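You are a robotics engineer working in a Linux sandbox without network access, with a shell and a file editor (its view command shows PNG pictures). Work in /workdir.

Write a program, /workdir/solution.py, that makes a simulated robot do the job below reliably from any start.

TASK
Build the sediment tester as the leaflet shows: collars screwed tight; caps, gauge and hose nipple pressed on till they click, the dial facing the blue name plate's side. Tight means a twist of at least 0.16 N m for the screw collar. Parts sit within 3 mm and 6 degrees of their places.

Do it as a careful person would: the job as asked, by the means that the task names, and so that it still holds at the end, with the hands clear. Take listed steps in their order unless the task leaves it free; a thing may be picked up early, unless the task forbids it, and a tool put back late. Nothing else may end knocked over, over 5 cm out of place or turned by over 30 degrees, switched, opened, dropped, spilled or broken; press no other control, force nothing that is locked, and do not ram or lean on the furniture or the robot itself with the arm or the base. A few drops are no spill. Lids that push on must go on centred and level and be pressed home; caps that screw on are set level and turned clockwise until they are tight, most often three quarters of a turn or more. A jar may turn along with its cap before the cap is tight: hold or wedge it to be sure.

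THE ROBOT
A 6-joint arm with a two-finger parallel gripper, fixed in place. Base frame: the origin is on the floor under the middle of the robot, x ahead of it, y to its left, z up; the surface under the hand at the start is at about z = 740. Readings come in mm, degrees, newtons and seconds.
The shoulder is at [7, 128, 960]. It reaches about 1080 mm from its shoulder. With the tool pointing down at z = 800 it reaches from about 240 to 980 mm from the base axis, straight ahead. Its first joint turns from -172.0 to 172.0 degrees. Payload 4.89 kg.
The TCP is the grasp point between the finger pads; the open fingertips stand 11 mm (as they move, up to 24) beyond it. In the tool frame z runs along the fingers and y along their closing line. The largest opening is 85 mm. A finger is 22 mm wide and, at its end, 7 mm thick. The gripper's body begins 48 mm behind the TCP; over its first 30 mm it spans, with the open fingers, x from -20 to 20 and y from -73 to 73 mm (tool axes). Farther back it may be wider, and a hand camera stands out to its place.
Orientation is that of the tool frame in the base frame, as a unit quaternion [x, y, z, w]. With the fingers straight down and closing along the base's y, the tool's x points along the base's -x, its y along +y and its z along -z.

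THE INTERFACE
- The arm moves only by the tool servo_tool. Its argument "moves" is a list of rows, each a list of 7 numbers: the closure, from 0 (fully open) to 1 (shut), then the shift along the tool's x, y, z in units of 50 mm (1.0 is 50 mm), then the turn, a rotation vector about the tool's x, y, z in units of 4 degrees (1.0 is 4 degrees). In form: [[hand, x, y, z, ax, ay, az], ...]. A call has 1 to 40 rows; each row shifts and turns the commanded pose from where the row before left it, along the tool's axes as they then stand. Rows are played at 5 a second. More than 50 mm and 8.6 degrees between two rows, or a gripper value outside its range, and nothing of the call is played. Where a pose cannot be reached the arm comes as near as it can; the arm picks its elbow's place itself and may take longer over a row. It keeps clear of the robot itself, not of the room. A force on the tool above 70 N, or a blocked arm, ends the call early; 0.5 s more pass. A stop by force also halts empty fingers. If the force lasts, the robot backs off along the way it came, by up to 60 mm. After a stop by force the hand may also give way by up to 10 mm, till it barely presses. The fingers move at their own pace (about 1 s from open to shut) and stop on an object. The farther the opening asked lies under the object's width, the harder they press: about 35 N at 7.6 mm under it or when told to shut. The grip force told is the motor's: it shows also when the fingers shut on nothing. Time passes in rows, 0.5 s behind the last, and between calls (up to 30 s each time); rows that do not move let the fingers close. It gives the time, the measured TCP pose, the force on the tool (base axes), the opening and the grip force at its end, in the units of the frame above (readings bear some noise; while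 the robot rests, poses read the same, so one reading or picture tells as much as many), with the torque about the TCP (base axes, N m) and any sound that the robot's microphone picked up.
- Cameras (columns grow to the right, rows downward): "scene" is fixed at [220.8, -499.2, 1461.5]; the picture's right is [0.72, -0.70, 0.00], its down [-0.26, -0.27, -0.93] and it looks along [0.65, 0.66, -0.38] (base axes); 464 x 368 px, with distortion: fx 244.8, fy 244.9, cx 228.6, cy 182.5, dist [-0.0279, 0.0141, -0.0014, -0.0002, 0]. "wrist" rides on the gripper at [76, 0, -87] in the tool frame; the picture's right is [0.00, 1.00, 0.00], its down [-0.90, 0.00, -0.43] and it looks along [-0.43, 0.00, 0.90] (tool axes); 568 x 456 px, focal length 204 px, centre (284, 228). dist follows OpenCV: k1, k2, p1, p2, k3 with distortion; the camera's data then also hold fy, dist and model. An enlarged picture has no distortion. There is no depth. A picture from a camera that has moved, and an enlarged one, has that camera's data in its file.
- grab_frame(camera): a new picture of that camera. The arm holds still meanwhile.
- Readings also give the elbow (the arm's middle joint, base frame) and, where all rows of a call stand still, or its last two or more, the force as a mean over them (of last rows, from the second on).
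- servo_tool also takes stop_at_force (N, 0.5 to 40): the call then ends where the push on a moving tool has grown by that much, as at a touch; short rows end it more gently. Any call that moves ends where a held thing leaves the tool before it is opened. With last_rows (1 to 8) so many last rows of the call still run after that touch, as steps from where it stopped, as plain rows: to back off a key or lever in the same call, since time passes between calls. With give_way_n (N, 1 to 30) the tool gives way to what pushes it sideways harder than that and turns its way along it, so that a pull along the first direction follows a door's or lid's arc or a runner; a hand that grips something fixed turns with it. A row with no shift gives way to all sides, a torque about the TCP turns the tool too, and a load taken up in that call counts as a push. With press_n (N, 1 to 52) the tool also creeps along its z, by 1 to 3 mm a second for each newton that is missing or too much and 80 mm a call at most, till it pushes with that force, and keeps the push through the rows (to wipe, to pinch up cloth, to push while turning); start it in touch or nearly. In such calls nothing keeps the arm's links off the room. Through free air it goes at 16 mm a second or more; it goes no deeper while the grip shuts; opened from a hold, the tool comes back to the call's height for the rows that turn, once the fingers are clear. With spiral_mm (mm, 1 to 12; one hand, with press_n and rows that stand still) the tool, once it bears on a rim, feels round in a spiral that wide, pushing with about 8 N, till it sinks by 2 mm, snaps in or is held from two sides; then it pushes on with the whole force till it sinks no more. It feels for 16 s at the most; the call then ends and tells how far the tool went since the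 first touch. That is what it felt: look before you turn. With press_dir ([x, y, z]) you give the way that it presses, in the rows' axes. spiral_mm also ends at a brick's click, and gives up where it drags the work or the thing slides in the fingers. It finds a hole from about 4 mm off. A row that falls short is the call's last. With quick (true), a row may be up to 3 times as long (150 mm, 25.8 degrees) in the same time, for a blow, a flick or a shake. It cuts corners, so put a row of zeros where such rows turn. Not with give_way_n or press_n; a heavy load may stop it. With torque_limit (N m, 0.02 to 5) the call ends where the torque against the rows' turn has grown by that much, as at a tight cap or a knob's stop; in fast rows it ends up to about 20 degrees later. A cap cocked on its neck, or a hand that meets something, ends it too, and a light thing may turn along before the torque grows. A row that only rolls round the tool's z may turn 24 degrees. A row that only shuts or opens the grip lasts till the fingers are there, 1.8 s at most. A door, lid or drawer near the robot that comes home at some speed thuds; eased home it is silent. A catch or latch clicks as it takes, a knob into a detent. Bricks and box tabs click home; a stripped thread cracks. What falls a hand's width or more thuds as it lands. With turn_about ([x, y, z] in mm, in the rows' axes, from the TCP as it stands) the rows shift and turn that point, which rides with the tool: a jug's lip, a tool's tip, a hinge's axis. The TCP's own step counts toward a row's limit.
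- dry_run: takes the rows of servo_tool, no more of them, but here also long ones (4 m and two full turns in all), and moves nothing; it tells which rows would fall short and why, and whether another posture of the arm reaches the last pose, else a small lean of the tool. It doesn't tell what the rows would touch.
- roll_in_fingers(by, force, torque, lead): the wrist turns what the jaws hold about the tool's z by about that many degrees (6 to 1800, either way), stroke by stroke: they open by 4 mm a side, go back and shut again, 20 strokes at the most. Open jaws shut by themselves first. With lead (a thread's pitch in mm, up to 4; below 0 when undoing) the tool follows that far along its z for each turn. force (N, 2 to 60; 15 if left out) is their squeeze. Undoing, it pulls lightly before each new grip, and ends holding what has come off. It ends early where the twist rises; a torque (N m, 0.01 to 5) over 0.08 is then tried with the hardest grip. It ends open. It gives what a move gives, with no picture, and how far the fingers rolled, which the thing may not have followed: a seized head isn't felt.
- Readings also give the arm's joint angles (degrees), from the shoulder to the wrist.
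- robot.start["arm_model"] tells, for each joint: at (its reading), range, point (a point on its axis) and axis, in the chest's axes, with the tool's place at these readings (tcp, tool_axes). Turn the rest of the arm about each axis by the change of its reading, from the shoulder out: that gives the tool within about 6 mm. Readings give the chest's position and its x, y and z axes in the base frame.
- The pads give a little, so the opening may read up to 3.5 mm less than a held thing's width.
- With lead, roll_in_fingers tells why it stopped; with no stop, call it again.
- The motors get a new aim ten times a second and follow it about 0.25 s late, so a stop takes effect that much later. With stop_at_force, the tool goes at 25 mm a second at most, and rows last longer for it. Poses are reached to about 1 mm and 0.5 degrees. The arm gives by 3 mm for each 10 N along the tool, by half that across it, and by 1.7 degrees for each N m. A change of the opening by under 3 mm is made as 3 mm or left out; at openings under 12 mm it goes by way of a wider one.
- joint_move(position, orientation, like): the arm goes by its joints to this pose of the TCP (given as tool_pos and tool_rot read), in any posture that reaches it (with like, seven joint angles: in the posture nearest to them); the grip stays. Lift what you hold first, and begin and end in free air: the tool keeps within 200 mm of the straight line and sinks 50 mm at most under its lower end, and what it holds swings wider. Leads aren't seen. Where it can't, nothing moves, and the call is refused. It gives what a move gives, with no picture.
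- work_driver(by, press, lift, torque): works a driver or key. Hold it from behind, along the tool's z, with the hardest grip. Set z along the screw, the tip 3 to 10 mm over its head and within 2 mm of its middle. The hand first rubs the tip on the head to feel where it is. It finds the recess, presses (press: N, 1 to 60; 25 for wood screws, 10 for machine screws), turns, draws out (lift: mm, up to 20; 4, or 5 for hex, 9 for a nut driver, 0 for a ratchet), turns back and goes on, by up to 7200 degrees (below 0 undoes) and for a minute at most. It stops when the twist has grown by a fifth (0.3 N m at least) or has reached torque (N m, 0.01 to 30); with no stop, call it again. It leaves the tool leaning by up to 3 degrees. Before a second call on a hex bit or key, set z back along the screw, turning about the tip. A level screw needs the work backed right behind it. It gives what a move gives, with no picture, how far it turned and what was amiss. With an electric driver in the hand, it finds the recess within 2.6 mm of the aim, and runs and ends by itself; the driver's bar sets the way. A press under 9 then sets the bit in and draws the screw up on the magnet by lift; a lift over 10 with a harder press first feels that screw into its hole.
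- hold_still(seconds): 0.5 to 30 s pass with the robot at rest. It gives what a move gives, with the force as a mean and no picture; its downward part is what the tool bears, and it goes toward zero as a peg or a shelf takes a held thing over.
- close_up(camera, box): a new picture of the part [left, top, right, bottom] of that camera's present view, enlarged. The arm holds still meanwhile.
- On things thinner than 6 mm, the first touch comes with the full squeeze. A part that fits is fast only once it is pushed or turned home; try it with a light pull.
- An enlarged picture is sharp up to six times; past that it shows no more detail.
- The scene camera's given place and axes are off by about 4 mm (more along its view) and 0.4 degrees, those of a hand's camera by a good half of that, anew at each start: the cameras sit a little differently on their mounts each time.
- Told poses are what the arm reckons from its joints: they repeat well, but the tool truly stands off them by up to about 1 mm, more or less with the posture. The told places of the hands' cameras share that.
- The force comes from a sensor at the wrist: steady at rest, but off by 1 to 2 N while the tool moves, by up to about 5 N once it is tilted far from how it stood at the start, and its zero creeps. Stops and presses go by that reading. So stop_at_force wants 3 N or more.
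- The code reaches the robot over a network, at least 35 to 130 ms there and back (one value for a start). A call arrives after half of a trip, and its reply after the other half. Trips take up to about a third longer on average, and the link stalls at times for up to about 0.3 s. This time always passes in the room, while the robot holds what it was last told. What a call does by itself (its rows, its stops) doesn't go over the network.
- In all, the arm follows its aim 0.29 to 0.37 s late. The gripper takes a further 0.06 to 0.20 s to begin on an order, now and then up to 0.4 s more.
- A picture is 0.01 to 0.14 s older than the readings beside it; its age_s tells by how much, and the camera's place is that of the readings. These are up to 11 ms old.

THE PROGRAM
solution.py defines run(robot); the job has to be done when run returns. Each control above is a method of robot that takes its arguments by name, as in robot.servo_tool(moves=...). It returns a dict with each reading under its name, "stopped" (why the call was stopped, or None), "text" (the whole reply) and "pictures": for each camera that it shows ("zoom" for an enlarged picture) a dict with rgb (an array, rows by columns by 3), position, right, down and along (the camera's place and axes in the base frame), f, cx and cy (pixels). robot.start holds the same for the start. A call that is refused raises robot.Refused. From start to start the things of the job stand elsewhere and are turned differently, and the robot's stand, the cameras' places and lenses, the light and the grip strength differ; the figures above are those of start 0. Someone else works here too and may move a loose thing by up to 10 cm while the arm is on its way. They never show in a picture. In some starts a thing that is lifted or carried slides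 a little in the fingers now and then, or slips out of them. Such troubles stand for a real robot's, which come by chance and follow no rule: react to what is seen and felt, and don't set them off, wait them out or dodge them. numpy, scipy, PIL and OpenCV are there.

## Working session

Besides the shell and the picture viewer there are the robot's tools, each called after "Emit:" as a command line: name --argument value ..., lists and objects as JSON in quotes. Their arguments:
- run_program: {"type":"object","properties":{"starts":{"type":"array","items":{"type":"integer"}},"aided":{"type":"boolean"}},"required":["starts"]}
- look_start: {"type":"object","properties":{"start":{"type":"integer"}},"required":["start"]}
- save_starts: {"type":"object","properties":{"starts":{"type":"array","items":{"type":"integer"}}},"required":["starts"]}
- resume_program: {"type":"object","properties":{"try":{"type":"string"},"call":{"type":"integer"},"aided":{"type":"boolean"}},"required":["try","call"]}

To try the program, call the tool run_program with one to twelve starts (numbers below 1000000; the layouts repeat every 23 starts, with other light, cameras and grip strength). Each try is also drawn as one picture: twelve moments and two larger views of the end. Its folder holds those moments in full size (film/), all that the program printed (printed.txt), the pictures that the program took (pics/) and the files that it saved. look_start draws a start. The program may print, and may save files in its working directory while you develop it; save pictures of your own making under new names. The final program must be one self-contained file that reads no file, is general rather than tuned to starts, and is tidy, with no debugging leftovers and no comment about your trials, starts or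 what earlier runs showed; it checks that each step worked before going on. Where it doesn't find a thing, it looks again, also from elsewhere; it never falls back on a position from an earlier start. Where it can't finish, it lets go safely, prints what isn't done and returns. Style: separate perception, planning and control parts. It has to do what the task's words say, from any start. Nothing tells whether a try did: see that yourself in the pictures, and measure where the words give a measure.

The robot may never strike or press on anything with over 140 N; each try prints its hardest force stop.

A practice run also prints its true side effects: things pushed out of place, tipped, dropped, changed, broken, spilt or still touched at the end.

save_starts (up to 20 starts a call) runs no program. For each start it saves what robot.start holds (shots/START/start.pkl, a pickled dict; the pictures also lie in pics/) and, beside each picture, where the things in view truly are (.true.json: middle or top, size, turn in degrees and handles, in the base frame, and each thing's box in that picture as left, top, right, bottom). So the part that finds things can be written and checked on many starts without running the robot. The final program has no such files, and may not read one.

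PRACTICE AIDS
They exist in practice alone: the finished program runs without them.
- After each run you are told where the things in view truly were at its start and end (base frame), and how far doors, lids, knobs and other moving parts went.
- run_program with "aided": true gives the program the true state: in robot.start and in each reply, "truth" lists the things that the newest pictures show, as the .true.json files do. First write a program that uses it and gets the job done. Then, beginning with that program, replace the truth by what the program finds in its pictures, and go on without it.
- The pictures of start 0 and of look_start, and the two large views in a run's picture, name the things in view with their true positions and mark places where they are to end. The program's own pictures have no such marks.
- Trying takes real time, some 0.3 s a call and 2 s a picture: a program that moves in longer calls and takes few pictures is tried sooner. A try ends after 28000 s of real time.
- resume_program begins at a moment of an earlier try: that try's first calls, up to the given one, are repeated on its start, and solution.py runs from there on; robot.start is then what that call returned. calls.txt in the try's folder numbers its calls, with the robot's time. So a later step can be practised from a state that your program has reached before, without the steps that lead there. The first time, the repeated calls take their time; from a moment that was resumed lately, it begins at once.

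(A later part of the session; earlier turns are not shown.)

```bash
cd /workdir && cat src/20*.py
```

```text
# =============================================================================
# Perception
# =============================================================================

FAN = 12


class View:
    """One picture with its camera's pose (x right, y down, z along the view).

    hiders are the models, with their poses, of what the hand carried in front of the camera.
    """

    def __init__(self, rgb, pose, f, cx, cy, tool=None, opening=85.0):
        self.rgb, self.pose, self.f = rgb, pose, f
        self.centre = np.array([cx, cy]) - 0.5
        self.tool, self.opening, self.hiders = tool, opening, []
        self.eye = pose[:3, 3]
        self.size = np.array(rgb.shape[1::-1])
        self.smooth = cv2.GaussianBlur(rgb.astype(np.float32), (0, 0), 0.9)
        self._slopes, self._edge_maps = {}, {}

    def project(self, points):
        local = carry(inverse(self.pose), points)
        return self.f * local[..., :2] / np.maximum(local[..., 2:], 1.0) + self.centre

    def rays(self, pixels):
        xy = (np.asarray(pixels, float) - self.centre) / self.f
        return np.concatenate([xy, np.ones_like(xy[..., :1])], -1) @ self.pose[:3, :3].T

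    def at_height(self, pixels, z):
        rays = self.rays(pixels)
        return self.eye + rays * (z - self.eye[2]) / np.minimum(rays[..., 2:], -1e-3)

    def scale(self, point):
        """Pixels to the millimetre at a point."""
        return self.f / max((point - self.eye) @ self.pose[:3, 2], 1.0)

    def shows(self, pixels, border=2):
        return ((pixels >= border) & (pixels <= self.size - 1 - border)).all(-1)

    def sample(self, pixels, image=None):
        pixels = np.asarray(pixels, np.float32)
        grid = pixels if pixels.ndim == 3 else pixels[None]
        values = cv2.remap(self.smooth if image is None else image, grid[..., 0], grid[..., 1], cv2.INTER_LINEAR,
                           borderMode=cv2.BORDER_REPLICATE)
        return values if pixels.ndim == 3 else values[0]

    def slopes(self, blur):
        """Brightness slopes of the three colours along x and y, on a square-root scale."""
        if blur not in self._slopes:
            tone = cv2.GaussianBlur(np.sqrt(self.rgb.astype(np.float32) + 10) * 22, (0, 0), blur)
            self._slopes[blur] = [cv2.Sobel(tone, cv2.CV_32F, dx, 1 - dx, scale=blur / 8) for dx in (1, 0)]
        return self._slopes[blur]

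    def edge_strength(self, pixels, normals, blur):
        """How much of an edge runs across the normals at the pixels (a grid of rows by columns)."""
        gx, gy = (self.sample(pixels, g) for g in self.slopes(blur))
        nx, ny = normals[:, None, 0:1], normals[:, None, 1:2]
        across = np.sqrt(((gx * nx + gy * ny) ** 2).mean(-1))
        along = np.sqrt(((gy * nx - gx * ny) ** 2).mean(-1))
        return np.maximum(across - along, 0)

    def crisp(self):
        """The strength of each pixel's edge, less the slopes of soft shadows, and twice its normal's angle."""
        fine, soft = (np.sqrt(sum(g ** 2 for g in self.slopes(blur)).mean(2)) / blur for blur in (1.0, 3.0))
        gx, gy = self.slopes(1.0)
        return np.maximum(fine - soft, 0), np.arctan2((2 * gx * gy).sum(2), (gx ** 2 - gy ** 2).sum(2))

    def edge_maps(self, play):
        """For each of a fan of normals, how clear an edge lies within play pixels of each pixel, from 0 to 1."""
        if play not in self._edge_maps:
            strength, angle = self.crisp
            disc, maps = cv2.getStructuringElement(cv2.MORPH_ELLIPSE, (2 * play + 1,) * 2), []
            for way in np.arange(FAN) * 2 * np.pi / FAN:
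                edges = strength / (strength + 1.5) * np.maximum(np.cos(angle - way), 0) ** 2
                maps.append(cv2.GaussianBlur(cv2.dilate(edges.astype(np.float32), disc), (0, 0), 0.6 + 0.5 * play))
            self._edge_maps[play] = np.pad(np.array(maps)[:, 1:-1, 1:-1], ((0, 0), (1, 1), (1, 1)))
        return self._edge_maps[play]

    def behind_hand(self, points):
        """Which points the gripper hides."""
        if self.tool is None:
            return np.zeros(points.shape[:-1], bool)
        to_tool = inverse(self.tool)
        eye, local = carry(to_tool, self.eye), carry(to_tool, points)
        hidden = np.zeros(local.shape[:-1], bool)
        for low, high in hand_boxes(self.opening):
            with np.errstate(divide="ignore", invalid="ignore"):
                t0, t1 = (low - eye) / (local - eye), (high - eye) / (local - eye)
            enter, leave = np.minimum(t0, t1).max(-1), np.maximum(t0, t1).min(-1)
            hidden |= (enter < leave) & (enter < 1) & (leave > 0)
        return hidden

    def covered(self):
        """The mask of the pixels that the gripper covers."""
        grid = np.stack(np.meshgrid(*(np.arange(2, n, 4) for n in self.size)), -1)
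        mask = cv2.dilate(self.behind_hand(self.eye + 300 * self.rays(grid)).astype(np.uint8), np.ones((5, 5), np.uint8))
        return cv2.resize(mask, tuple(int(n) for n in self.size), interpolation=cv2.INTER_NEAREST) > 0


class Fit:
    """A model's pose in pictures; support is the share of its edges that the pictures bear out."""

    def __init__(self, pose, support, dots=0):
        self.pose, self.support, self.dots = pose, support, dots


RAY_STEPS = np.concatenate([np.arange(0.7, 12, 0.7), np.arange(12, 90, 1.8)])


def in_sight(view, model, pose, points, blockers):
    """Which of a model's points the view shows, past the hand, the model itself and other (model, pose) pairs."""
    world = carry(pose, points)
    shown = view.shows(view.project(world), 4) & ~view.behind_hand(world)
    sight = points[shown, None] + RAY_STEPS[:, None] * unit(carry(inverse(pose), view.eye) - points[shown])[:, None]
    hidden = model.contains(sight).any(1)
    for other, other_pose in [*blockers, *view.hiders]:
        hidden |= other.contains(carry(inverse(other_pose) @ pose, sight)).any(1)
    shown[shown] = ~hidden
    return shown


def visible_edges(view, model, pose, blockers=()):
    """Model-frame points of the edges that the view shows, with their normals in the picture."""
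    spacing = float(np.clip(7 / view.scale(pose[:3, 3]), 0.6, 4))
    points, tangents = model.edges(carry(inverse(pose), view.eye), spacing)
    shown = in_sight(view, model, pose, points, blockers)
    points, tangents = points[shown], tangents[shown]
    along = unit(view.project(carry(pose, points + 0.1 * tangents)) - view.project(carry(pose, points)))
    return points, along[:, ::-1] * [-1, 1]


def match_edges(view, pixels, normals, reach):
    """Offset along each normal to the likeliest edge within reach, and that edge's strength."""
    offsets = np.linspace(-reach - 1, reach + 1, int(4 * min(reach + 1, 12)) + 1)
    blur = 1.0 if reach < 8 else 1.8
    strength = view.edge_strength(pixels[:, None] + offsets[:, None] * normals[:, None], normals, blur)
    before, middle, after = strength[:, :-2], strength[:, 1:-1], strength[:, 2:]
    merit = np.where((middle >= before) & (middle > after), middle ** 0.5 * np.exp(-(offsets[1:-1] / reach) ** 2), 0)
    best = merit.argmax(1)
    before, middle, after = (a[np.arange(len(best)), best] for a in (before, middle, after))
    fraction = np.clip(0.5 * (after - before) / np.maximum(2 * middle - before - after, 1e-6), -0.5, 0.5)
    return offsets[1:-1][best] + fraction * (offsets[1] - offsets[0]), np.where(merit.max(1) > 0, middle, 0)


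def dark_marks(view, scale, floor=10):
    """How much darker than their surroundings the pixels of narrow marks are, from 0 to 1."""
    grey = view.smooth.mean(2)
    size = 2 * int(1.4 * scale) + 3
    around = cv2.morphologyEx(grey, cv2.MORPH_CLOSE, cv2.getStructuringElement(cv2.MORPH_ELLIPSE, (size, size)))
    return (around - grey) / (around + floor)


def find_dots(view, scale):
    """Centres of the dark specks that have the size of a screen's holes."""
    depth = dark_marks(view, scale)
    _, _, stats, centres = cv2.connectedComponentsWithStats((depth > (0.3 if scale > 2.5 else 0.15)).astype(np.uint8))
    area, extent = stats[1:, 4] / scale ** 2, stats[1:, 2:4].max(1) / scale
    return centres[1:][(area > 0.35) & (area < 5.5) & (extent < 3.4)]


def match_dots(view, model, pose, dots):
    """Each dot with the nearest point of the model's rings: points, picture normals and offsets."""
    to_model = inverse(pose)
    eye, rays = carry(to_model, view.eye), view.rays(dots) @ to_model[:3, :3].T
    if not len(dots) or not len(model.dots) or eye[2] < model.dots[0, 1] + 10:
        return np.zeros((0, 3)), np.zeros((0, 2)), np.zeros(0)
    height = model.dots[0, 1]
    spots = (eye + rays * (height - eye[2]) / rays[:, 2:]) * [1, 1, 0]
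    gaps = np.abs(np.linalg.norm(spots, axis=1)[:, None] - model.dots[:, 0])
    keep = gaps.min(1) < 1.6
    outward = unit(spots[keep])
    points = outward * model.dots[gaps.argmin(1)[keep], :1] + height * Z
    pixels = view.project(carry(pose, points))
    normals = unit(view.project(carry(pose, points + 0.1 * np.cross(Z, outward))) - pixels)[:, ::-1] * [-1, 1]
    return points, normals, ((dots[keep] - pixels) * normals).sum(1)


def best_shift(view, model, pose, shifts, step, blockers=()):
    """The pose, moved by that one of the shifts (step mm apart) at which its edges fit best, and its merit."""
    points, normals = visible_edges(view, model, pose, blockers)
    if len(points) < 10:
        return pose, 0.0
    pick = slice(None, None, max(1, len(points) // 130))
    ways = np.round(np.arctan2(normals[pick, 1], normals[pick, 0]) * FAN / np.pi).astype(int) % FAN
    weights = 1 / np.sqrt(np.bincount(ways)[ways] + 2)
    pixels = np.clip(view.project(carry(pose, points[pick])[:, None] + shifts) + 0.5, 0, view.size - 1).astype(int)
    maps = view.edge_maps(min(int(0.5 * step * view.scale(pose[:3, 3])), 4))
    merit = weights @ maps[ways[:, None], pixels[..., 1], pixels[..., 0]] / weights.sum()
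    return shifted(pose, shifts[merit.argmax()]), float(merit.max())


def slide_to_edges(view, model, pose, reach, blockers=(), normal=None, steps=14):
    """The pose, slid across the view (or in the plane with this normal) to where its edges fit best, and its merit."""
    plane = with_axis((0, 0, 0), pose[:3, 3] - view.eye if normal is None else normal)
    step = max(reach / steps, 1 / view.scale(pose[:3, 3]))
    ticks = np.arange(-int(reach / step), int(reach / step) + 1) * step
    shifts = (ticks[:, None, None] * plane[:3, 0] + ticks[:, None] * plane[:3, 1]).reshape(-1, 3)
    return best_shift(view, model, pose, shifts, step, blockers)


def fit_model(views, model, pose, spread, axes=None, blockers=(), reach=1.2, anchor=None, pivot=(0, 0, 0)):
    """Pulls the model's edges onto those of the pictures.

    spread tells how far the model may shift (mm) and turn (degrees, about the pivot) from the anchor
    pose along and about the given axes; reach is how far (mm) edges are looked for at first.
    """
    axes = np.eye(3) if axes is None else axes[:3, :3]
    anchor = pose if anchor is None else anchor
    stiffness = 1 / np.concatenate([spread[:3], np.radians(spread[3:])]) ** 2
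    dots = [find_dots(v, v.scale(pose[:3, 3])) if len(model.dots) else None for v in views]
    borne, total, dot_count = 0, 0, 0
    for share in (1, 0.7, 0.45, 0.25, 0, 0):
        centre = carry(pose, pivot)
        rows, gaps, weights, widths = [], [], [], []
        borne, total, dot_count = 0, 0, 0
        for view, specks in zip(views, dots):
            span = max(2.0, share * reach * view.scale(centre))
            points, normals = visible_edges(view, model, pose, blockers)
            if len(points) < 5:
                continue
            gap, strength = match_edges(view, view.project(carry(pose, points)), normals, span)
            weight = np.clip((strength - 0.5) / 4, 0, 1)
            borne, total = borne + int(((strength > 0.9) & (np.abs(gap) < 1.5)).sum()), total + len(gap)
            if specks is not None and share < 0.5:
                more, more_normals, more_gap = match_dots(view, model, pose, specks)
                points, normals = np.vstack([points, more]), np.vstack([normals, more_normals])
                gap, weight = np.concatenate([gap, more_gap]), np.concatenate([weight, np.full(len(more), 4.0)])
                dot_count += int((np.abs(more_gap) < max(1.0, 0.3 * view.scale(centre))).sum())
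            world = carry(pose, points)
            pixels = view.project(world)
            pull = np.stack([((view.project(world + 0.01 * a) - pixels) * normals).sum(1) * 100 for a in np.eye(3)], 1)
            rows.append(np.hstack([pull @ axes, np.cross(world - centre, pull) @ axes]))
            gaps.append(gap)
            weights.append(weight)
            widths.append(np.full(len(gap), max(0.6, span / 3)))
        if not rows:
            break
        rows, gaps, weights, widths = np.vstack(rows), *map(np.concatenate, (gaps, weights, widths))
        drift = np.concatenate([(centre - carry(anchor, pivot)) @ axes,
                                Rotation.from_matrix(pose[:3, :3] @ anchor[:3, :3].T).as_rotvec() @ axes])
        step = np.zeros(6)
        for _ in range(6):
            w = weights / (1 + ((gaps - rows @ step) / widths) ** 2) / (8 * widths ** 2)
            step = np.linalg.solve(rows.T @ (w[:, None] * rows) + np.diag(stiffness), rows.T @ (w * gaps) - stiffness * drift)
        swing = frame(rotation=Rotation.from_rotvec(axes @ step[3:]).as_matrix())
        pose = frame(centre + axes @ step[:3]) @ swing @ frame(-centre) @ pose
    return Fit(pose, borne / max(total, 30), dot_count)
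```

```bash
cd /workdir && cat src/30*.py
```

```text
def camera_error(views, model, pose):
    """The error of the camera's told pose, from views of one upright thing; with the thing's place and the misfit."""
    sights = []
    for view in views:
        fit = fit_model([view], model, slide_to_edges(view, model, pose, 9)[0], np.array([9, 9, 9, 0.01, 0.01, 0.01]))
        if fit.support > 0.6:
            sights.append((view.pose, carry(inverse(view.pose), fit.pose[:3, 3])))

    def error_of(x):
        return frame(x[:3], Rotation.from_rotvec(x[3:6], degrees=True).as_matrix())

    def misfits(x):
        gaps = [x[:3] / 3, x[3:6] / 0.3, x[9:] / 0.003]
        for camera, seen in sights:
            gap = carry(inverse(camera @ error_of(x)), pose[:3, 3] + x[6:9]) - seen * (1 + x[9])
            gaps.append(gap @ with_axis((0, 0, 0), seen)[:3, :3] / (0.12, 0.12, 0.45))
        return np.concatenate(gaps)

    if len(sights) < max(6, len(views) - 1):
        return np.eye(4), pose, np.inf
    found = least_squares(misfits, np.zeros(10), x_scale="jac")
    return error_of(found.x), shifted(pose, found.x[6:9]), float(np.sqrt(np.mean(found.fun ** 2)))


def edge_support(view, model, pose, blockers=()):
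    """The pixels and normals of a model's edges in a picture, and how clearly each shows there, from 0 to 1."""
    points, normals = visible_edges(view, model, pose, blockers)
    pixels = view.project(carry(pose, points))
    if len(points) < 5:
        return pixels, normals, np.zeros(len(points))
    gap, strength = match_edges(view, pixels, normals, 2.0)
    return pixels, normals, strength / (strength + 2) * np.exp(-(gap / 1.5) ** 2)


def edge_merit(view, model, pose, blockers=()):
    """How clearly the picture shows the model's edges, from 0 to 1."""
    support = edge_support(view, model, pose, blockers)[2]
    return float(support.sum()) / max(len(support), 15)


def outline(view, points, margin=0.0):
    """The mask of the picture's part that a convex thing covers, with a margin in mm."""
    mask = np.zeros(view.rgb.shape[:2], np.uint8)
    if (carry(inverse(view.pose), points)[:, 2] > 20).all():
        hull = cv2.convexHull(np.round(view.project(points)).astype(np.int32))
        cv2.fillConvexPoly(mask, hull, 1)
        cv2.polylines(mask, [hull], True, 1, max(1, int(2 * margin * view.scale(points.mean(0)))))
    return mask > 0


def find_rectangles(view, length, width, z, count=3):
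    """The likeliest poses of a rectangle that lies level at a height."""
    cell, side = 2.5, 480
    tone = cv2.GaussianBlur(np.sqrt(view.rgb.astype(np.float32).mean(2) + 10) * 22, (0, 0), 0.8)
    tone[view.covered] = np.nan
    centre = view.at_height(view.size / 2, z)
    lens = np.array([[view.f, 0, view.centre[0]], [0, view.f, view.centre[1]], [0, 0, 1]]) @ inverse(view.pose)[:3]
    halves = [int(round(size / cell / 2)) for size in (length, width)]
    found = []
    for yaw in range(0, 180, 2):
        plane = frame(centre) @ turn(Z, yaw) @ frame((-cell * side / 2, -cell * side / 2, 0))
        to_picture = lens @ plane[:, [0, 1, 3]] * [cell, cell, 1]
        level = cv2.warpPerspective(tone, to_picture, (side, side), flags=cv2.INTER_LINEAR | cv2.WARP_INVERSE_MAP,
                                    borderValue=np.nan)
        slopes = [np.nan_to_num(np.abs(cv2.Sobel(level, cv2.CV_32F, dx, 1 - dx, scale=1 / 8))) for dx in (1, 0)]
        merit = 1.0
        for axis in (0, 1):
            edge = np.maximum(slopes[axis] - 2 * slopes[1 - axis], 0)
            run = 2 * halves[1 - axis]
            edge = cv2.blur(edge / (edge + 2), (run, 1) if axis else (1, run)) + 0.02
            merit = merit * np.roll(edge, halves[axis], 1 - axis) * np.roll(edge, -halves[axis], 1 - axis)
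        row, col = np.unravel_index(merit.argmax(), merit.shape)
        found.append((merit[row, col], plane @ frame((cell * col, cell * row, 0))))
    poses = []
    for _, pose in sorted(found, key=lambda f: -f[0]):
        if len(poses) < count and all(norm(pose[:3, 3] - other[:3, 3]) > 15 for other in poses):
            poses.append(pose)
    return poses


def silhouette(view, things, margin=0.0):
    """The mask of the picture's part that things cover, with a margin in mm."""
    mask = np.zeros(view.rgb.shape[:2], bool)
    for thing in things:
        for block in thing.blocks:
            mask |= outline(view, block.corners(), margin)
    return mask


def colour_masks(rgb, grey, boost=1.0):
    """Which of the colours are of each named sort, given the bench's grey; with a boost, pale hues count too."""
    r, g, b = np.moveaxis((rgb + 6) / (grey + 6), -1, 0) ** boost
    masks = {"green": (g > 1.35 * r) & (g > 1.25 * b), "blue": (b > 1.55 * r) & (b > 1.15 * g),
             "amber": (r > 1.35 * b) & (g > 1.2 * b)}
    neutral = ~(masks["green"] | masks["blue"] | masks["amber"])
    return {**masks, "grey": neutral, "white": neutral & (g > 0.9)}


def bench_grey(view):
    return np.median(view.smooth[~view.covered][::7], 0)


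LEVEL_FIT, ROUGH_FIT = np.array([8, 8, 0.5, 0.05, 0.05, 3]), np.array([8, 8, 4, 0.4, 0.4, 3])


def find_fixture(view, kind, scene):
    """A board or the manifold where the view shows it best, with the merit of the match."""
    plate = kind.blocks[0]
    top = 2 * plate.half[2]
    best, best_merit = None, 0.0
    for pose in find_rectangles(view, *(2 * plate.half[:2]), scene.bench + top):
        if any(norm(pose[:2, 3] - other.pose[:2, 3]) < 120 for other in scene.of(*FIXTURES) if other.kind is not kind):
            continue
        pose = fit_model([view], kind.model, shifted(pose, -top * Z), ROUGH_FIT, reach=6).pose
        if kind is MANIFOLD:
            ways = [pose, pose @ turn(Z, 180)]
            colours = [view.sample(view.project(carry(way, NAME_PLATE))) + 6 for way in ways]
            blue = [np.percentile(c[:, 2] / c[:, 0], 70) for c in colours]
            pose, plausible = ways[int(np.argmax(blue))], max(blue) > 1.12 * min(blue)
        else:
            rim = np.array([a + share * (b - a) for a, b in kind.model.lines[:4] for share in np.linspace(0.1, 0.9, 9)])
            inner, outer = (view.sample(view.project(carry(pose, rim * [k, k, 1]))).mean(1) for k in (0.95, 1.35))
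            plausible = np.median(inner / outer) < 0.92
        sides = [edge_merit(view, Model([], [line]), pose) for line in kind.model.lines[:4]]
        merit = np.prod(sides) ** 0.25
        if plausible and merit > best_merit:
            best, best_merit = Thing(kind, with_axis((*pose[:2, 3], scene.bench), Z, pose[:3, 0])), merit
    return best, best_merit


def find_fixtures(view, scene, least):
    """The missing fixtures that the view shows with at least this merit."""
    found = []
    for thing, merit in sorted((find_fixture(view, kind, scene) for kind in scene.missing(FIXTURES)), key=lambda f: -f[1]):
        if merit > least and all(norm(thing.pose[:2, 3] - other.pose[:2, 3]) > 120 for other in found):
            found.append(thing)
    return found


def changes(view, before, motion, height):
    """The mask of what differs from an earlier picture of things that have since made this motion, as the camera has."""
    grid = np.stack(np.meshgrid(*(np.arange(n) for n in view.size)), -1)
    then = np.sqrt(before.sample(before.project(carry(inverse(motion), view.at_height(grid, height)))) + 10)
    now, play = np.sqrt(view.smooth + 10), np.ones((3, 3), np.uint8)
    then *= np.median(now / then)
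    beyond = np.maximum(now - cv2.dilate(then, play), cv2.erode(then, play) - now).max(2)
    mask = cv2.morphologyEx((beyond > 0.5).astype(np.uint8), cv2.MORPH_OPEN, play)
    return cv2.dilate(mask, play, iterations=3) > 0


def explained(view, things, changed=False):
    """The mask of the pixels that show the hand or known things other than boards; the manifold where it is unchanged."""
    manifolds = [thing for thing in things if thing.kind is MANIFOLD]
    parts = [thing for thing in things if thing.kind not in FIXTURES]
    return view.covered | silhouette(view, parts, 4) | (silhouette(view, manifolds, 3) & np.logical_not(changed))


def oddness(view, boards, scale):
    """How much each pixel stands out, by its tone or by an edge, from the bench or the board around it."""
    tone = np.sqrt(view.smooth + 10)
    around = cv2.medianBlur(np.clip(15 * tone, 0, 255).astype(np.uint8), 2 * int(45 * scale) + 1) / 15
    contrast, edges = np.abs(tone - around).max(2), view.crisp[0].copy()
    for board in boards:
        whole = silhouette(view, [board], 3)
        if whole.any():
            contrast[whole] = np.minimum(contrast[whole], np.abs(tone[whole] - np.median(tone[whole], 0)).max(1))
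        for line in board.kind.model.lines:
            edges[outline(view, carry(board.pose, line), 4)] = 0
    return np.clip((contrast - 0.35) / 0.65, 0, 1) + np.clip((edges - 1.5) / 2.5, 0, 1)


def peaks_of(heap, scale, least):
    """Pixels where an image has its tops, a part's width apart at least; with the heights of these."""
    tops = np.argwhere((heap == cv2.dilate(heap, np.ones((int(30 * scale),) * 2, np.uint8))) & (heap > least))
    return [(top[::-1].astype(float), float(heap[tuple(top)])) for top in tops]


def find_spots(view, scene, changed=False):
    """Where in an overview an unknown part may lie: a patch of a part's hue, or one that stands out.

    Returns (merit, pixel, hue or None) for each spot.
    """
    unknown, spots = ~explained(view, scene.things, changed), []
    scale = view.scale(view.at_height(view.size / 2, scene.bench))
    masks = colour_masks(view.smooth, scene.grey)
    for hue in HUES:
        mask = cv2.morphologyEx((masks[hue] & unknown).astype(np.uint8), cv2.MORPH_CLOSE, np.ones((int(8 * scale),) * 2, np.uint8))
        _, labels, stats, _ = cv2.connectedComponentsWithStats(mask)
        small = (labels > 0) & (stats[labels, cv2.CC_STAT_AREA] < 7000 * scale ** 2)
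        solid = cv2.morphologyEx(small.astype(np.float32), cv2.MORPH_CLOSE, np.ones((int(20 * scale),) * 2, np.uint8))
        spots += [(height, pixel, hue) for pixel, height in peaks_of(cv2.GaussianBlur(solid, (0, 0), 13 * scale), scale, 0.15)]
    heap = cv2.GaussianBlur((oddness(view, scene.of(*BOARDS), scale) * unknown).astype(np.float32), (0, 0), 12 * scale)
    ring = np.array([r * heading(a) for r in (50, 58) for a in range(0, 360, 10)])
    for pixel, height in peaks_of(heap, scale, 0.1):
        around = view.sample(view.project(view.at_height(pixel, scene.bench + 12) + ring), heap)
        spots.append((max(height - 1.5 * np.median(around), 0.15 * height), pixel, None))
    return [spot for spot in spots if spot[0] > 0.08]


def find_bare_bench(view, scene):
    """Points of the bench that have nothing around them."""
    scale = view.scale(view.at_height(view.size / 2, scene.bench))
    plain = (view.crisp[0] < 2.5) & (np.abs(view.smooth / bench_grey(view) - 1).max(2) < 0.22)
    plain &= ~view.covered & ~silhouette(view, scene.things, 4)
    room = cv2.distanceTransform(np.pad(plain, 1).astype(np.uint8), cv2.DIST_L2, 3)[1:-1, 1:-1]
    stride = int(25 * scale)
    return view.at_height(np.argwhere(room[::stride, ::stride] > 55 * scale)[:, ::-1] * stride, scene.bench)


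def on_ray(kind, pose, ray):
    """The pose, shifted sideways till the part's middle lies on a ray (eye, direction)."""
    middle = carry(pose, kind.model.middle)
    return shifted(pose, ray_at(ray, middle[2]) - middle)


def resting_poses(kind, scene, ray):
    """Groups of poses in which a part may rest near a ray: one for each rest on each top, and one for each seat."""
    def yaws(pose):
        return [turn(Z, yaw) for yaw in range(0, 360, 360 if kind.is_round and abs(pose[2, 2]) > 0.999 else 15)]

    groups = []
    for height, top in scene.tops(ray, scene.of(*FIXTURES), plates_only=True):
        rests = kind.rests + ([frame(kind.perch * Z)] if top is PAD_BOARD and kind.perch is not None else [])
        groups += [[on_ray(kind, frame(height * Z) @ yaw @ rest, ray) for yaw in yaws(rest)] for rest in rests]
    for seat in scene.ready_seats(kind):
        if norm(ray_at(ray, seat.pose[2, 3]) - seat.pose[:3, 3]) < 45:
            groups.append([seat.pose @ yaw for yaw in yaws(seat.pose)])
    return groups


def propped_poses(kind, scene, ray):
    """For each level near a ray, the poses of a part that leans there in any direction."""
    ups = np.linspace(1, 0, 70) if kind is PAD else np.linspace(1, -1, 140)
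    axes = [with_axis((0, 0, 0), np.sqrt(1 - up ** 2) * heading(137.5 * i) + up * Z) for i, up in enumerate(ups)]
    poses, levels = [kind.set_down(axis @ inverse(DIAL) if kind is GAUGE else axis) for axis in axes], []
    for height in sorted(height for height, _ in scene.tops(ray, scene.things)):
        if not levels or height > levels[-1] + 25:
            levels.append(height)
    return [[on_ray(kind, shifted(pose, (level + 4) * Z), ray) for pose in poses] for level in levels]


def freedom(thing):
    """How far a fit may move a part that lies so."""
    if thing.propped:
        return np.array([6, 6, 3, 12, 12, 12])
    tilt = 0.3 if abs(thing.pose[2, 2]) > 0.999 else 2.0
    return np.array([8, 8, 0.5, tilt, tilt, 0.01 if thing.kind.is_round and tilt < 1 else 15])


def blockers_of(things):
    return [(thing.kind.model, thing.pose) for thing in things]


def stem_shows(view, pose, blockers):
    heights = visible_edges(view, STEM, pose, blockers)[0][:, 2]
    return (heights < -7).any() and ((heights > -3) & (heights < -0.1)).any()


def fit_part(views, kind, pose, spread, blockers=(), axes=None, swing=10):
    """A part's pose from a good guess. A gauge's round body leaves open where its stem points, so that is tried out."""
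    if kind is not GAUGE:
        return fit_model(views, kind.model, pose, spread, axes, blockers, reach=3, pivot=kind.model.middle).pose
    pose = fit_model(views, GAUGE_BODY, pose, spread, axes, blockers, reach=3, pivot=DIAL[:3, 3]).pose
    if swing < 180 and not any(stem_shows(view, pose, blockers) for view in views):
        return pose
    swung = [pose @ DIAL @ turn(Z, angle) @ inverse(DIAL) for angle in range(-swing, swing + 1, 2)]
    pose = max(swung, key=lambda guess: sum(edge_merit(view, STEM, guess) for view in views))
    return fit_model(views, kind.model, pose, spread, axes, blockers, pivot=DIAL[:3, 3]).pose


def refit(view, thing, neighbours, reach, spread, swing=10):
    """The pose of a loose part that has been found to within reach."""
    blockers = blockers_of(neighbours)
    pose = slide_to_edges(view, thing.kind.model, thing.pose, reach, blockers, Z, steps=9)[0]
    return fit_part([view], thing.kind, pose, spread, blockers, swing=swing)


def find_standing(views, thing, blockers, reach, sway=0.5, company=()):
    """The pose of a thing that stands in the tester, and how well the first view bears it out.

    company are the things that it stands on or that lie on it; they help to find it.
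    """
    model, to_thing = thing.kind.model, inverse(thing.pose)
    whole = model if not company else Model(
        model.solids + [solid.moved(to_thing @ other.pose) for other in company for solid in other.kind.model.solids],
        dots=model.dots)
    spread, pivot = np.array([3, 3, max(0.5, sway / 3), sway, sway, 0.01 if thing.kind.is_round else 10]), thing.kind.top * Z
    fits = [fit_model(views, whole, pose, spread, blockers=blockers, reach=1 + sway, pivot=pivot)
            for pose in (thing.pose, slide_to_edges(views[0], whole, thing.pose, reach, blockers, Z)[0])]
    merits = [edge_merit(views[0], whole, fit.pose, blockers) + 0.005 * fit.dots / len(views) for fit in fits]
    pose = fits[int(merits[1] > merits[0] + 0.02)].pose
    if company:
        blockers = list(blockers) + blockers_of(company)
        pose = fit_model(views, model, pose, spread * (0.1, 0.1, 1, 1, 1, 1), blockers=blockers, reach=0.5, pivot=pivot).pose
    return pose, max(merits)


# A pad's faint edges say little about how far off it is.
HELD_FIT, FAINT_FIT = np.array([1.5, 1, 0.8, 1, 3, 1.5]), np.array([1.5, 1, 0.08, 1, 3, 1.5])
SLID_FIT = np.array([3, 1, 3, 1.5, 6, 2])


def find_in_hand(view, kind, held):
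    """A held part's pose in the tool frame, about where it was or slid and swung between the pads; with its merit."""
    tool, model = view.tool, kind.model
    best = fit_part([view], kind, tool @ held, FAINT_FIT if kind is PAD else HELD_FIT, axes=tool)
    best_merit = edge_merit(view, model, best) + (0.16 if kind is PAD else 0.06)
    pads = frame(15 * Z)
    swung = [tool @ pads @ turn(Y, pitch) @ inverse(pads) @ held for pitch in range(-24, 25, 8)]
    guesses = [slide_to_edges(view, model, pose, 10, normal=tool[:3, 1]) for pose in swung]
    for pose, _ in sorted(guesses, key=lambda guess: -guess[1])[:3]:
        pose = fit_part([view], kind, pose, SLID_FIT, axes=tool)
        merit = edge_merit(view, model, pose)
        if merit > best_merit:
            best, best_merit = pose, merit
    return inverse(tool) @ best, best_merit


def shows_wrong_face(view, thing, blockers=()):
    """Whether a picture has marks where a part should be plain, or none where it should have some."""
    model, eye = thing.kind.model, carry(inverse(thing.pose), view.eye)
    for face in thing.kind.faces:
        if unit(eye - face.points[0]) @ face.normal > 0.35:
            points = face.points[in_sight(view, model, thing.pose, face.points, blockers)]
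            if len(points) > 120:
                marks = view.sample(view.project(carry(thing.pose, points)), dark_marks(view, view.scale(thing.middle), 100))
                return ((marks > 0.06).mean() > 0.02) != face.marked
    return False


def has_room(thing, neighbours, bench):
    """Whether a part can lie there among its neighbours: not in one of them, nor in mid-air if it is propped."""
    skin = thing.kind.model.skin
    skin = carry(thing.pose, skin[skin[:, 2] > -0.1] if thing.tilt < 12 else skin)
    gap = min([skin[:, 2].min() - bench] + [block.distance(skin).min() for other in neighbours for block in other.blocks])
    rivals = [other for other in neighbours if other.kind is thing.kind or (other.kind in PARTS and not other.seat)]
    return gap > -4 and (gap < 3.5 or not thing.propped) and all(norm(other.middle - thing.middle) > 13 for other in rivals)


def closedness(view, thing, blockers):
    """How clearly a part's edges show in the directions, and on the sides, where they show least."""
    pixels, normals, support = edge_support(view, thing.kind.model, thing.pose, blockers)
    directions, sides = (np.array([heading(a)[:2] for a in angles]).T for angles in (range(0, 180, 30), range(0, 360, 45)))
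    facing, lying = (normals @ directions) ** 8, np.maximum(unit(pixels - view.project(thing.middle)) @ sides, 0) ** 6
    by_direction = support @ facing / (facing.sum(0) + 0.5)
    by_side = (support @ lying + 0.15) / (lying.sum(0) + 0.5)
    return float(np.sqrt(by_direction.min() * np.sort(by_side)[:3].mean()))


def likeness(view, thing, neighbours, grey):
    """How well a picture bears out a part: by its colour, its faces, its edges, its dots and the lack of edges round it."""
    model, blockers, scale = thing.kind.model, blockers_of(neighbours), view.scale(thing.middle)
    skin = model.skin[::1 + len(model.skin) // 400]
    skin = carry(thing.pose, skin[in_sight(view, model, thing.pose, skin, blockers)])
    if len(skin) < 25 or shows_wrong_face(view, thing, blockers):
        return 0.0
    if colour_masks(view.sample(view.project(skin)), grey, 3 if thing.kind.hue else 1)[thing.kind.colour].mean() < 0.4:
        return 0.0
    around = silhouette(view, [thing], 10) & ~silhouette(view, [thing], 3) & ~explained(view, neighbours)
    merit = closedness(view, thing, blockers) - 0.5 * (view.crisp[0][around] > 3).sum() / max(around.sum(), 100)
    if len(model.dots):
        merit += 0.004 * (np.abs(match_dots(view, model, thing.pose, find_dots(view, scale))[2]) < 0.4 * scale).sum()
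    return max(merit, 0.0)


def identify(view, ray, kinds, scene, propped=False):
    """The few parts, at rest or else propped, that best explain a picture near a ray; as (merit, thing), best first."""
    finds = []
    for kind in kinds:
        guesses = []
        for poses in (propped_poses if propped else resting_poses)(kind, scene, ray):
            slid = [slide_to_edges(view, kind.model, pose, 20 if kind.hue else 27, normal=Z) for pose in poses]
            guesses += sorted(slid, key=lambda guess: -guess[1])[:(6 if propped else 1 if kind is GAUGE else 3)]
        for pose, merit in guesses:
            if merit > max(0.75 * max(guess[1] for guess in guesses), 0.2):
                thing = Thing(kind, pose, propped)
                neighbours = scene.near(thing.middle)
                thing.pose = refit(view, thing, neighbours, 3.5, freedom(thing), swing=180)
                if propped or has_room(thing, neighbours, scene.bench):
                    finds.append((likeness(view, thing, neighbours, scene.grey) * (1.15 if scene.is_perched(thing) else 1), thing))
    best = []
    for merit, thing in sorted(finds, key=lambda find: -find[0]):
        if merit > 0.1 and not any(thing.kind is other.kind and norm(thing.middle - other.middle) < 3
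                                   and angle_between(thing.pose[:3, 2], other.pose[:3, 2]) < 8 for _, other in best):
            best.append((merit, thing))
    return best[:4]


def cross_check(things, first, second, scene):
    """Fits guesses from a first picture to a second one too. Returns those that can be, as (merit, thing)."""
    finds = []
    for guess in things:
        kind, thing = guess.kind, Thing(guess.kind, guess.pose, guess.propped)
        if thing.propped:
            depths = np.arange(-36.0, 37.0)[:, None] * unit(thing.middle - first.eye)
            thing.pose = best_shift(second, kind.model, thing.pose, depths, 2.0)[0]
        neighbours = scene.near(thing.middle)
        thing.pose = fit_part([first, second], kind, thing.pose, freedom(thing), blockers_of(neighbours), swing=180)
        if kind is PAD and thing.tilt > 90:
            thing.pose = thing.pose @ frame(kind.top * Z) @ turn(X, 180)
        if has_room(thing, neighbours, scene.bench):
            merit = np.sqrt(np.prod([likeness(view, thing, neighbours, scene.grey) for view in (first, second)]))
            finds.append((merit * (0.88 if thing.propped else 1), thing))
    return finds


class Scene:
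    """What is known of the bench: its height and colour, points where it is bare, the things on it and the seats."""

    def __init__(self):
        self.bench, self.grey, self.bare = BENCH_HEIGHT, None, np.zeros((0, 3))
        self.things, self.seats = [], []

    def add(self, thing):
        """Notes a part, with the pedestal under it if it is a pad in its place on the board."""
        self.things.append(thing)
        if thing.kind is PAD and self.is_perched(thing) and all(norm(p.top - thing.middle) > 25 for p in self.of(PEDESTAL)):
            self.things.append(Thing(PEDESTAL, thing.pose))

    def is_perched(self, thing):
        perch = thing.kind.perch
        return perch is not None and thing.tilt < 3 and abs(thing.pose[2, 3] - self.bench - BOARD_TOP - perch) < 2.5

    def move_fixture(self, fixture, pose):
        """Notes that a board or the manifold has been moved, with all that is on it."""
        change, plate = pose @ inverse(fixture.pose), fixture.blocks[0]
        riders = {thing for thing in self.things + [seat.site for seat in self.seats]
                  if plate.distance(np.array([*thing.middle[:2], plate.pose[2, 3]])) < 0}
        for thing in riders:
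            thing.pose = change @ thing.pose

    def note_seated(self):
        """Gives each seat that is ready the loose part that sits in it."""
        for thing in self.loose(*PARTS):
            for seat in self.ready_seats(thing.kind):
                if seat.holds(thing):
                    seat.fill(thing)

    @property
    def open_seats(self):
        return [seat for seat in self.seats if not seat.done]

    def ready_seats(self, *kinds):
        return [seat for seat in self.seats if seat.kind in kinds and seat.is_ready]

    def of(self, *kinds):
        return [thing for thing in self.things if thing.kind in kinds]

    def loose(self, *kinds):
        return [thing for thing in self.of(*kinds) if thing.seat is None]

    def missing(self, kinds=PARTS):
        return [kind for kind in kinds if len(self.of(kind)) < kind.count]

    def near(self, point, without=()):
        """The things that may hide, or show beside, something at a point."""
        return [thing for thing in self.things
                if thing not in without and min(block.distance(point) for block in thing.blocks) < 70]

    def tops(self, ray, things, plates_only=False):
        """The bench and the level tops of things that a part on a ray may lie on, as (height, kind)."""
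        tops, covered = [], False
        for thing in things:
            for block in thing.blocks[:1 if plates_only else None]:
                if abs(block.pose[2, 2]) > 0.99:
                    middle, height = block.pose[2, 3], block.pose[2, 3] + block.half[-1]
                    tall = Block(block.pose, [*block.half[:-1], 1000], block.is_round)
                    tops += [(height, thing.kind)] * bool(tall.distance(ray_at(ray, height + 10)) < 12)
                    covered |= thing.kind in FIXTURES and middle < self.bench + 12 and tall.distance(ray_at(ray, middle)) < -20
        return tops + [(self.bench, None)] * (not covered or not tops)
```

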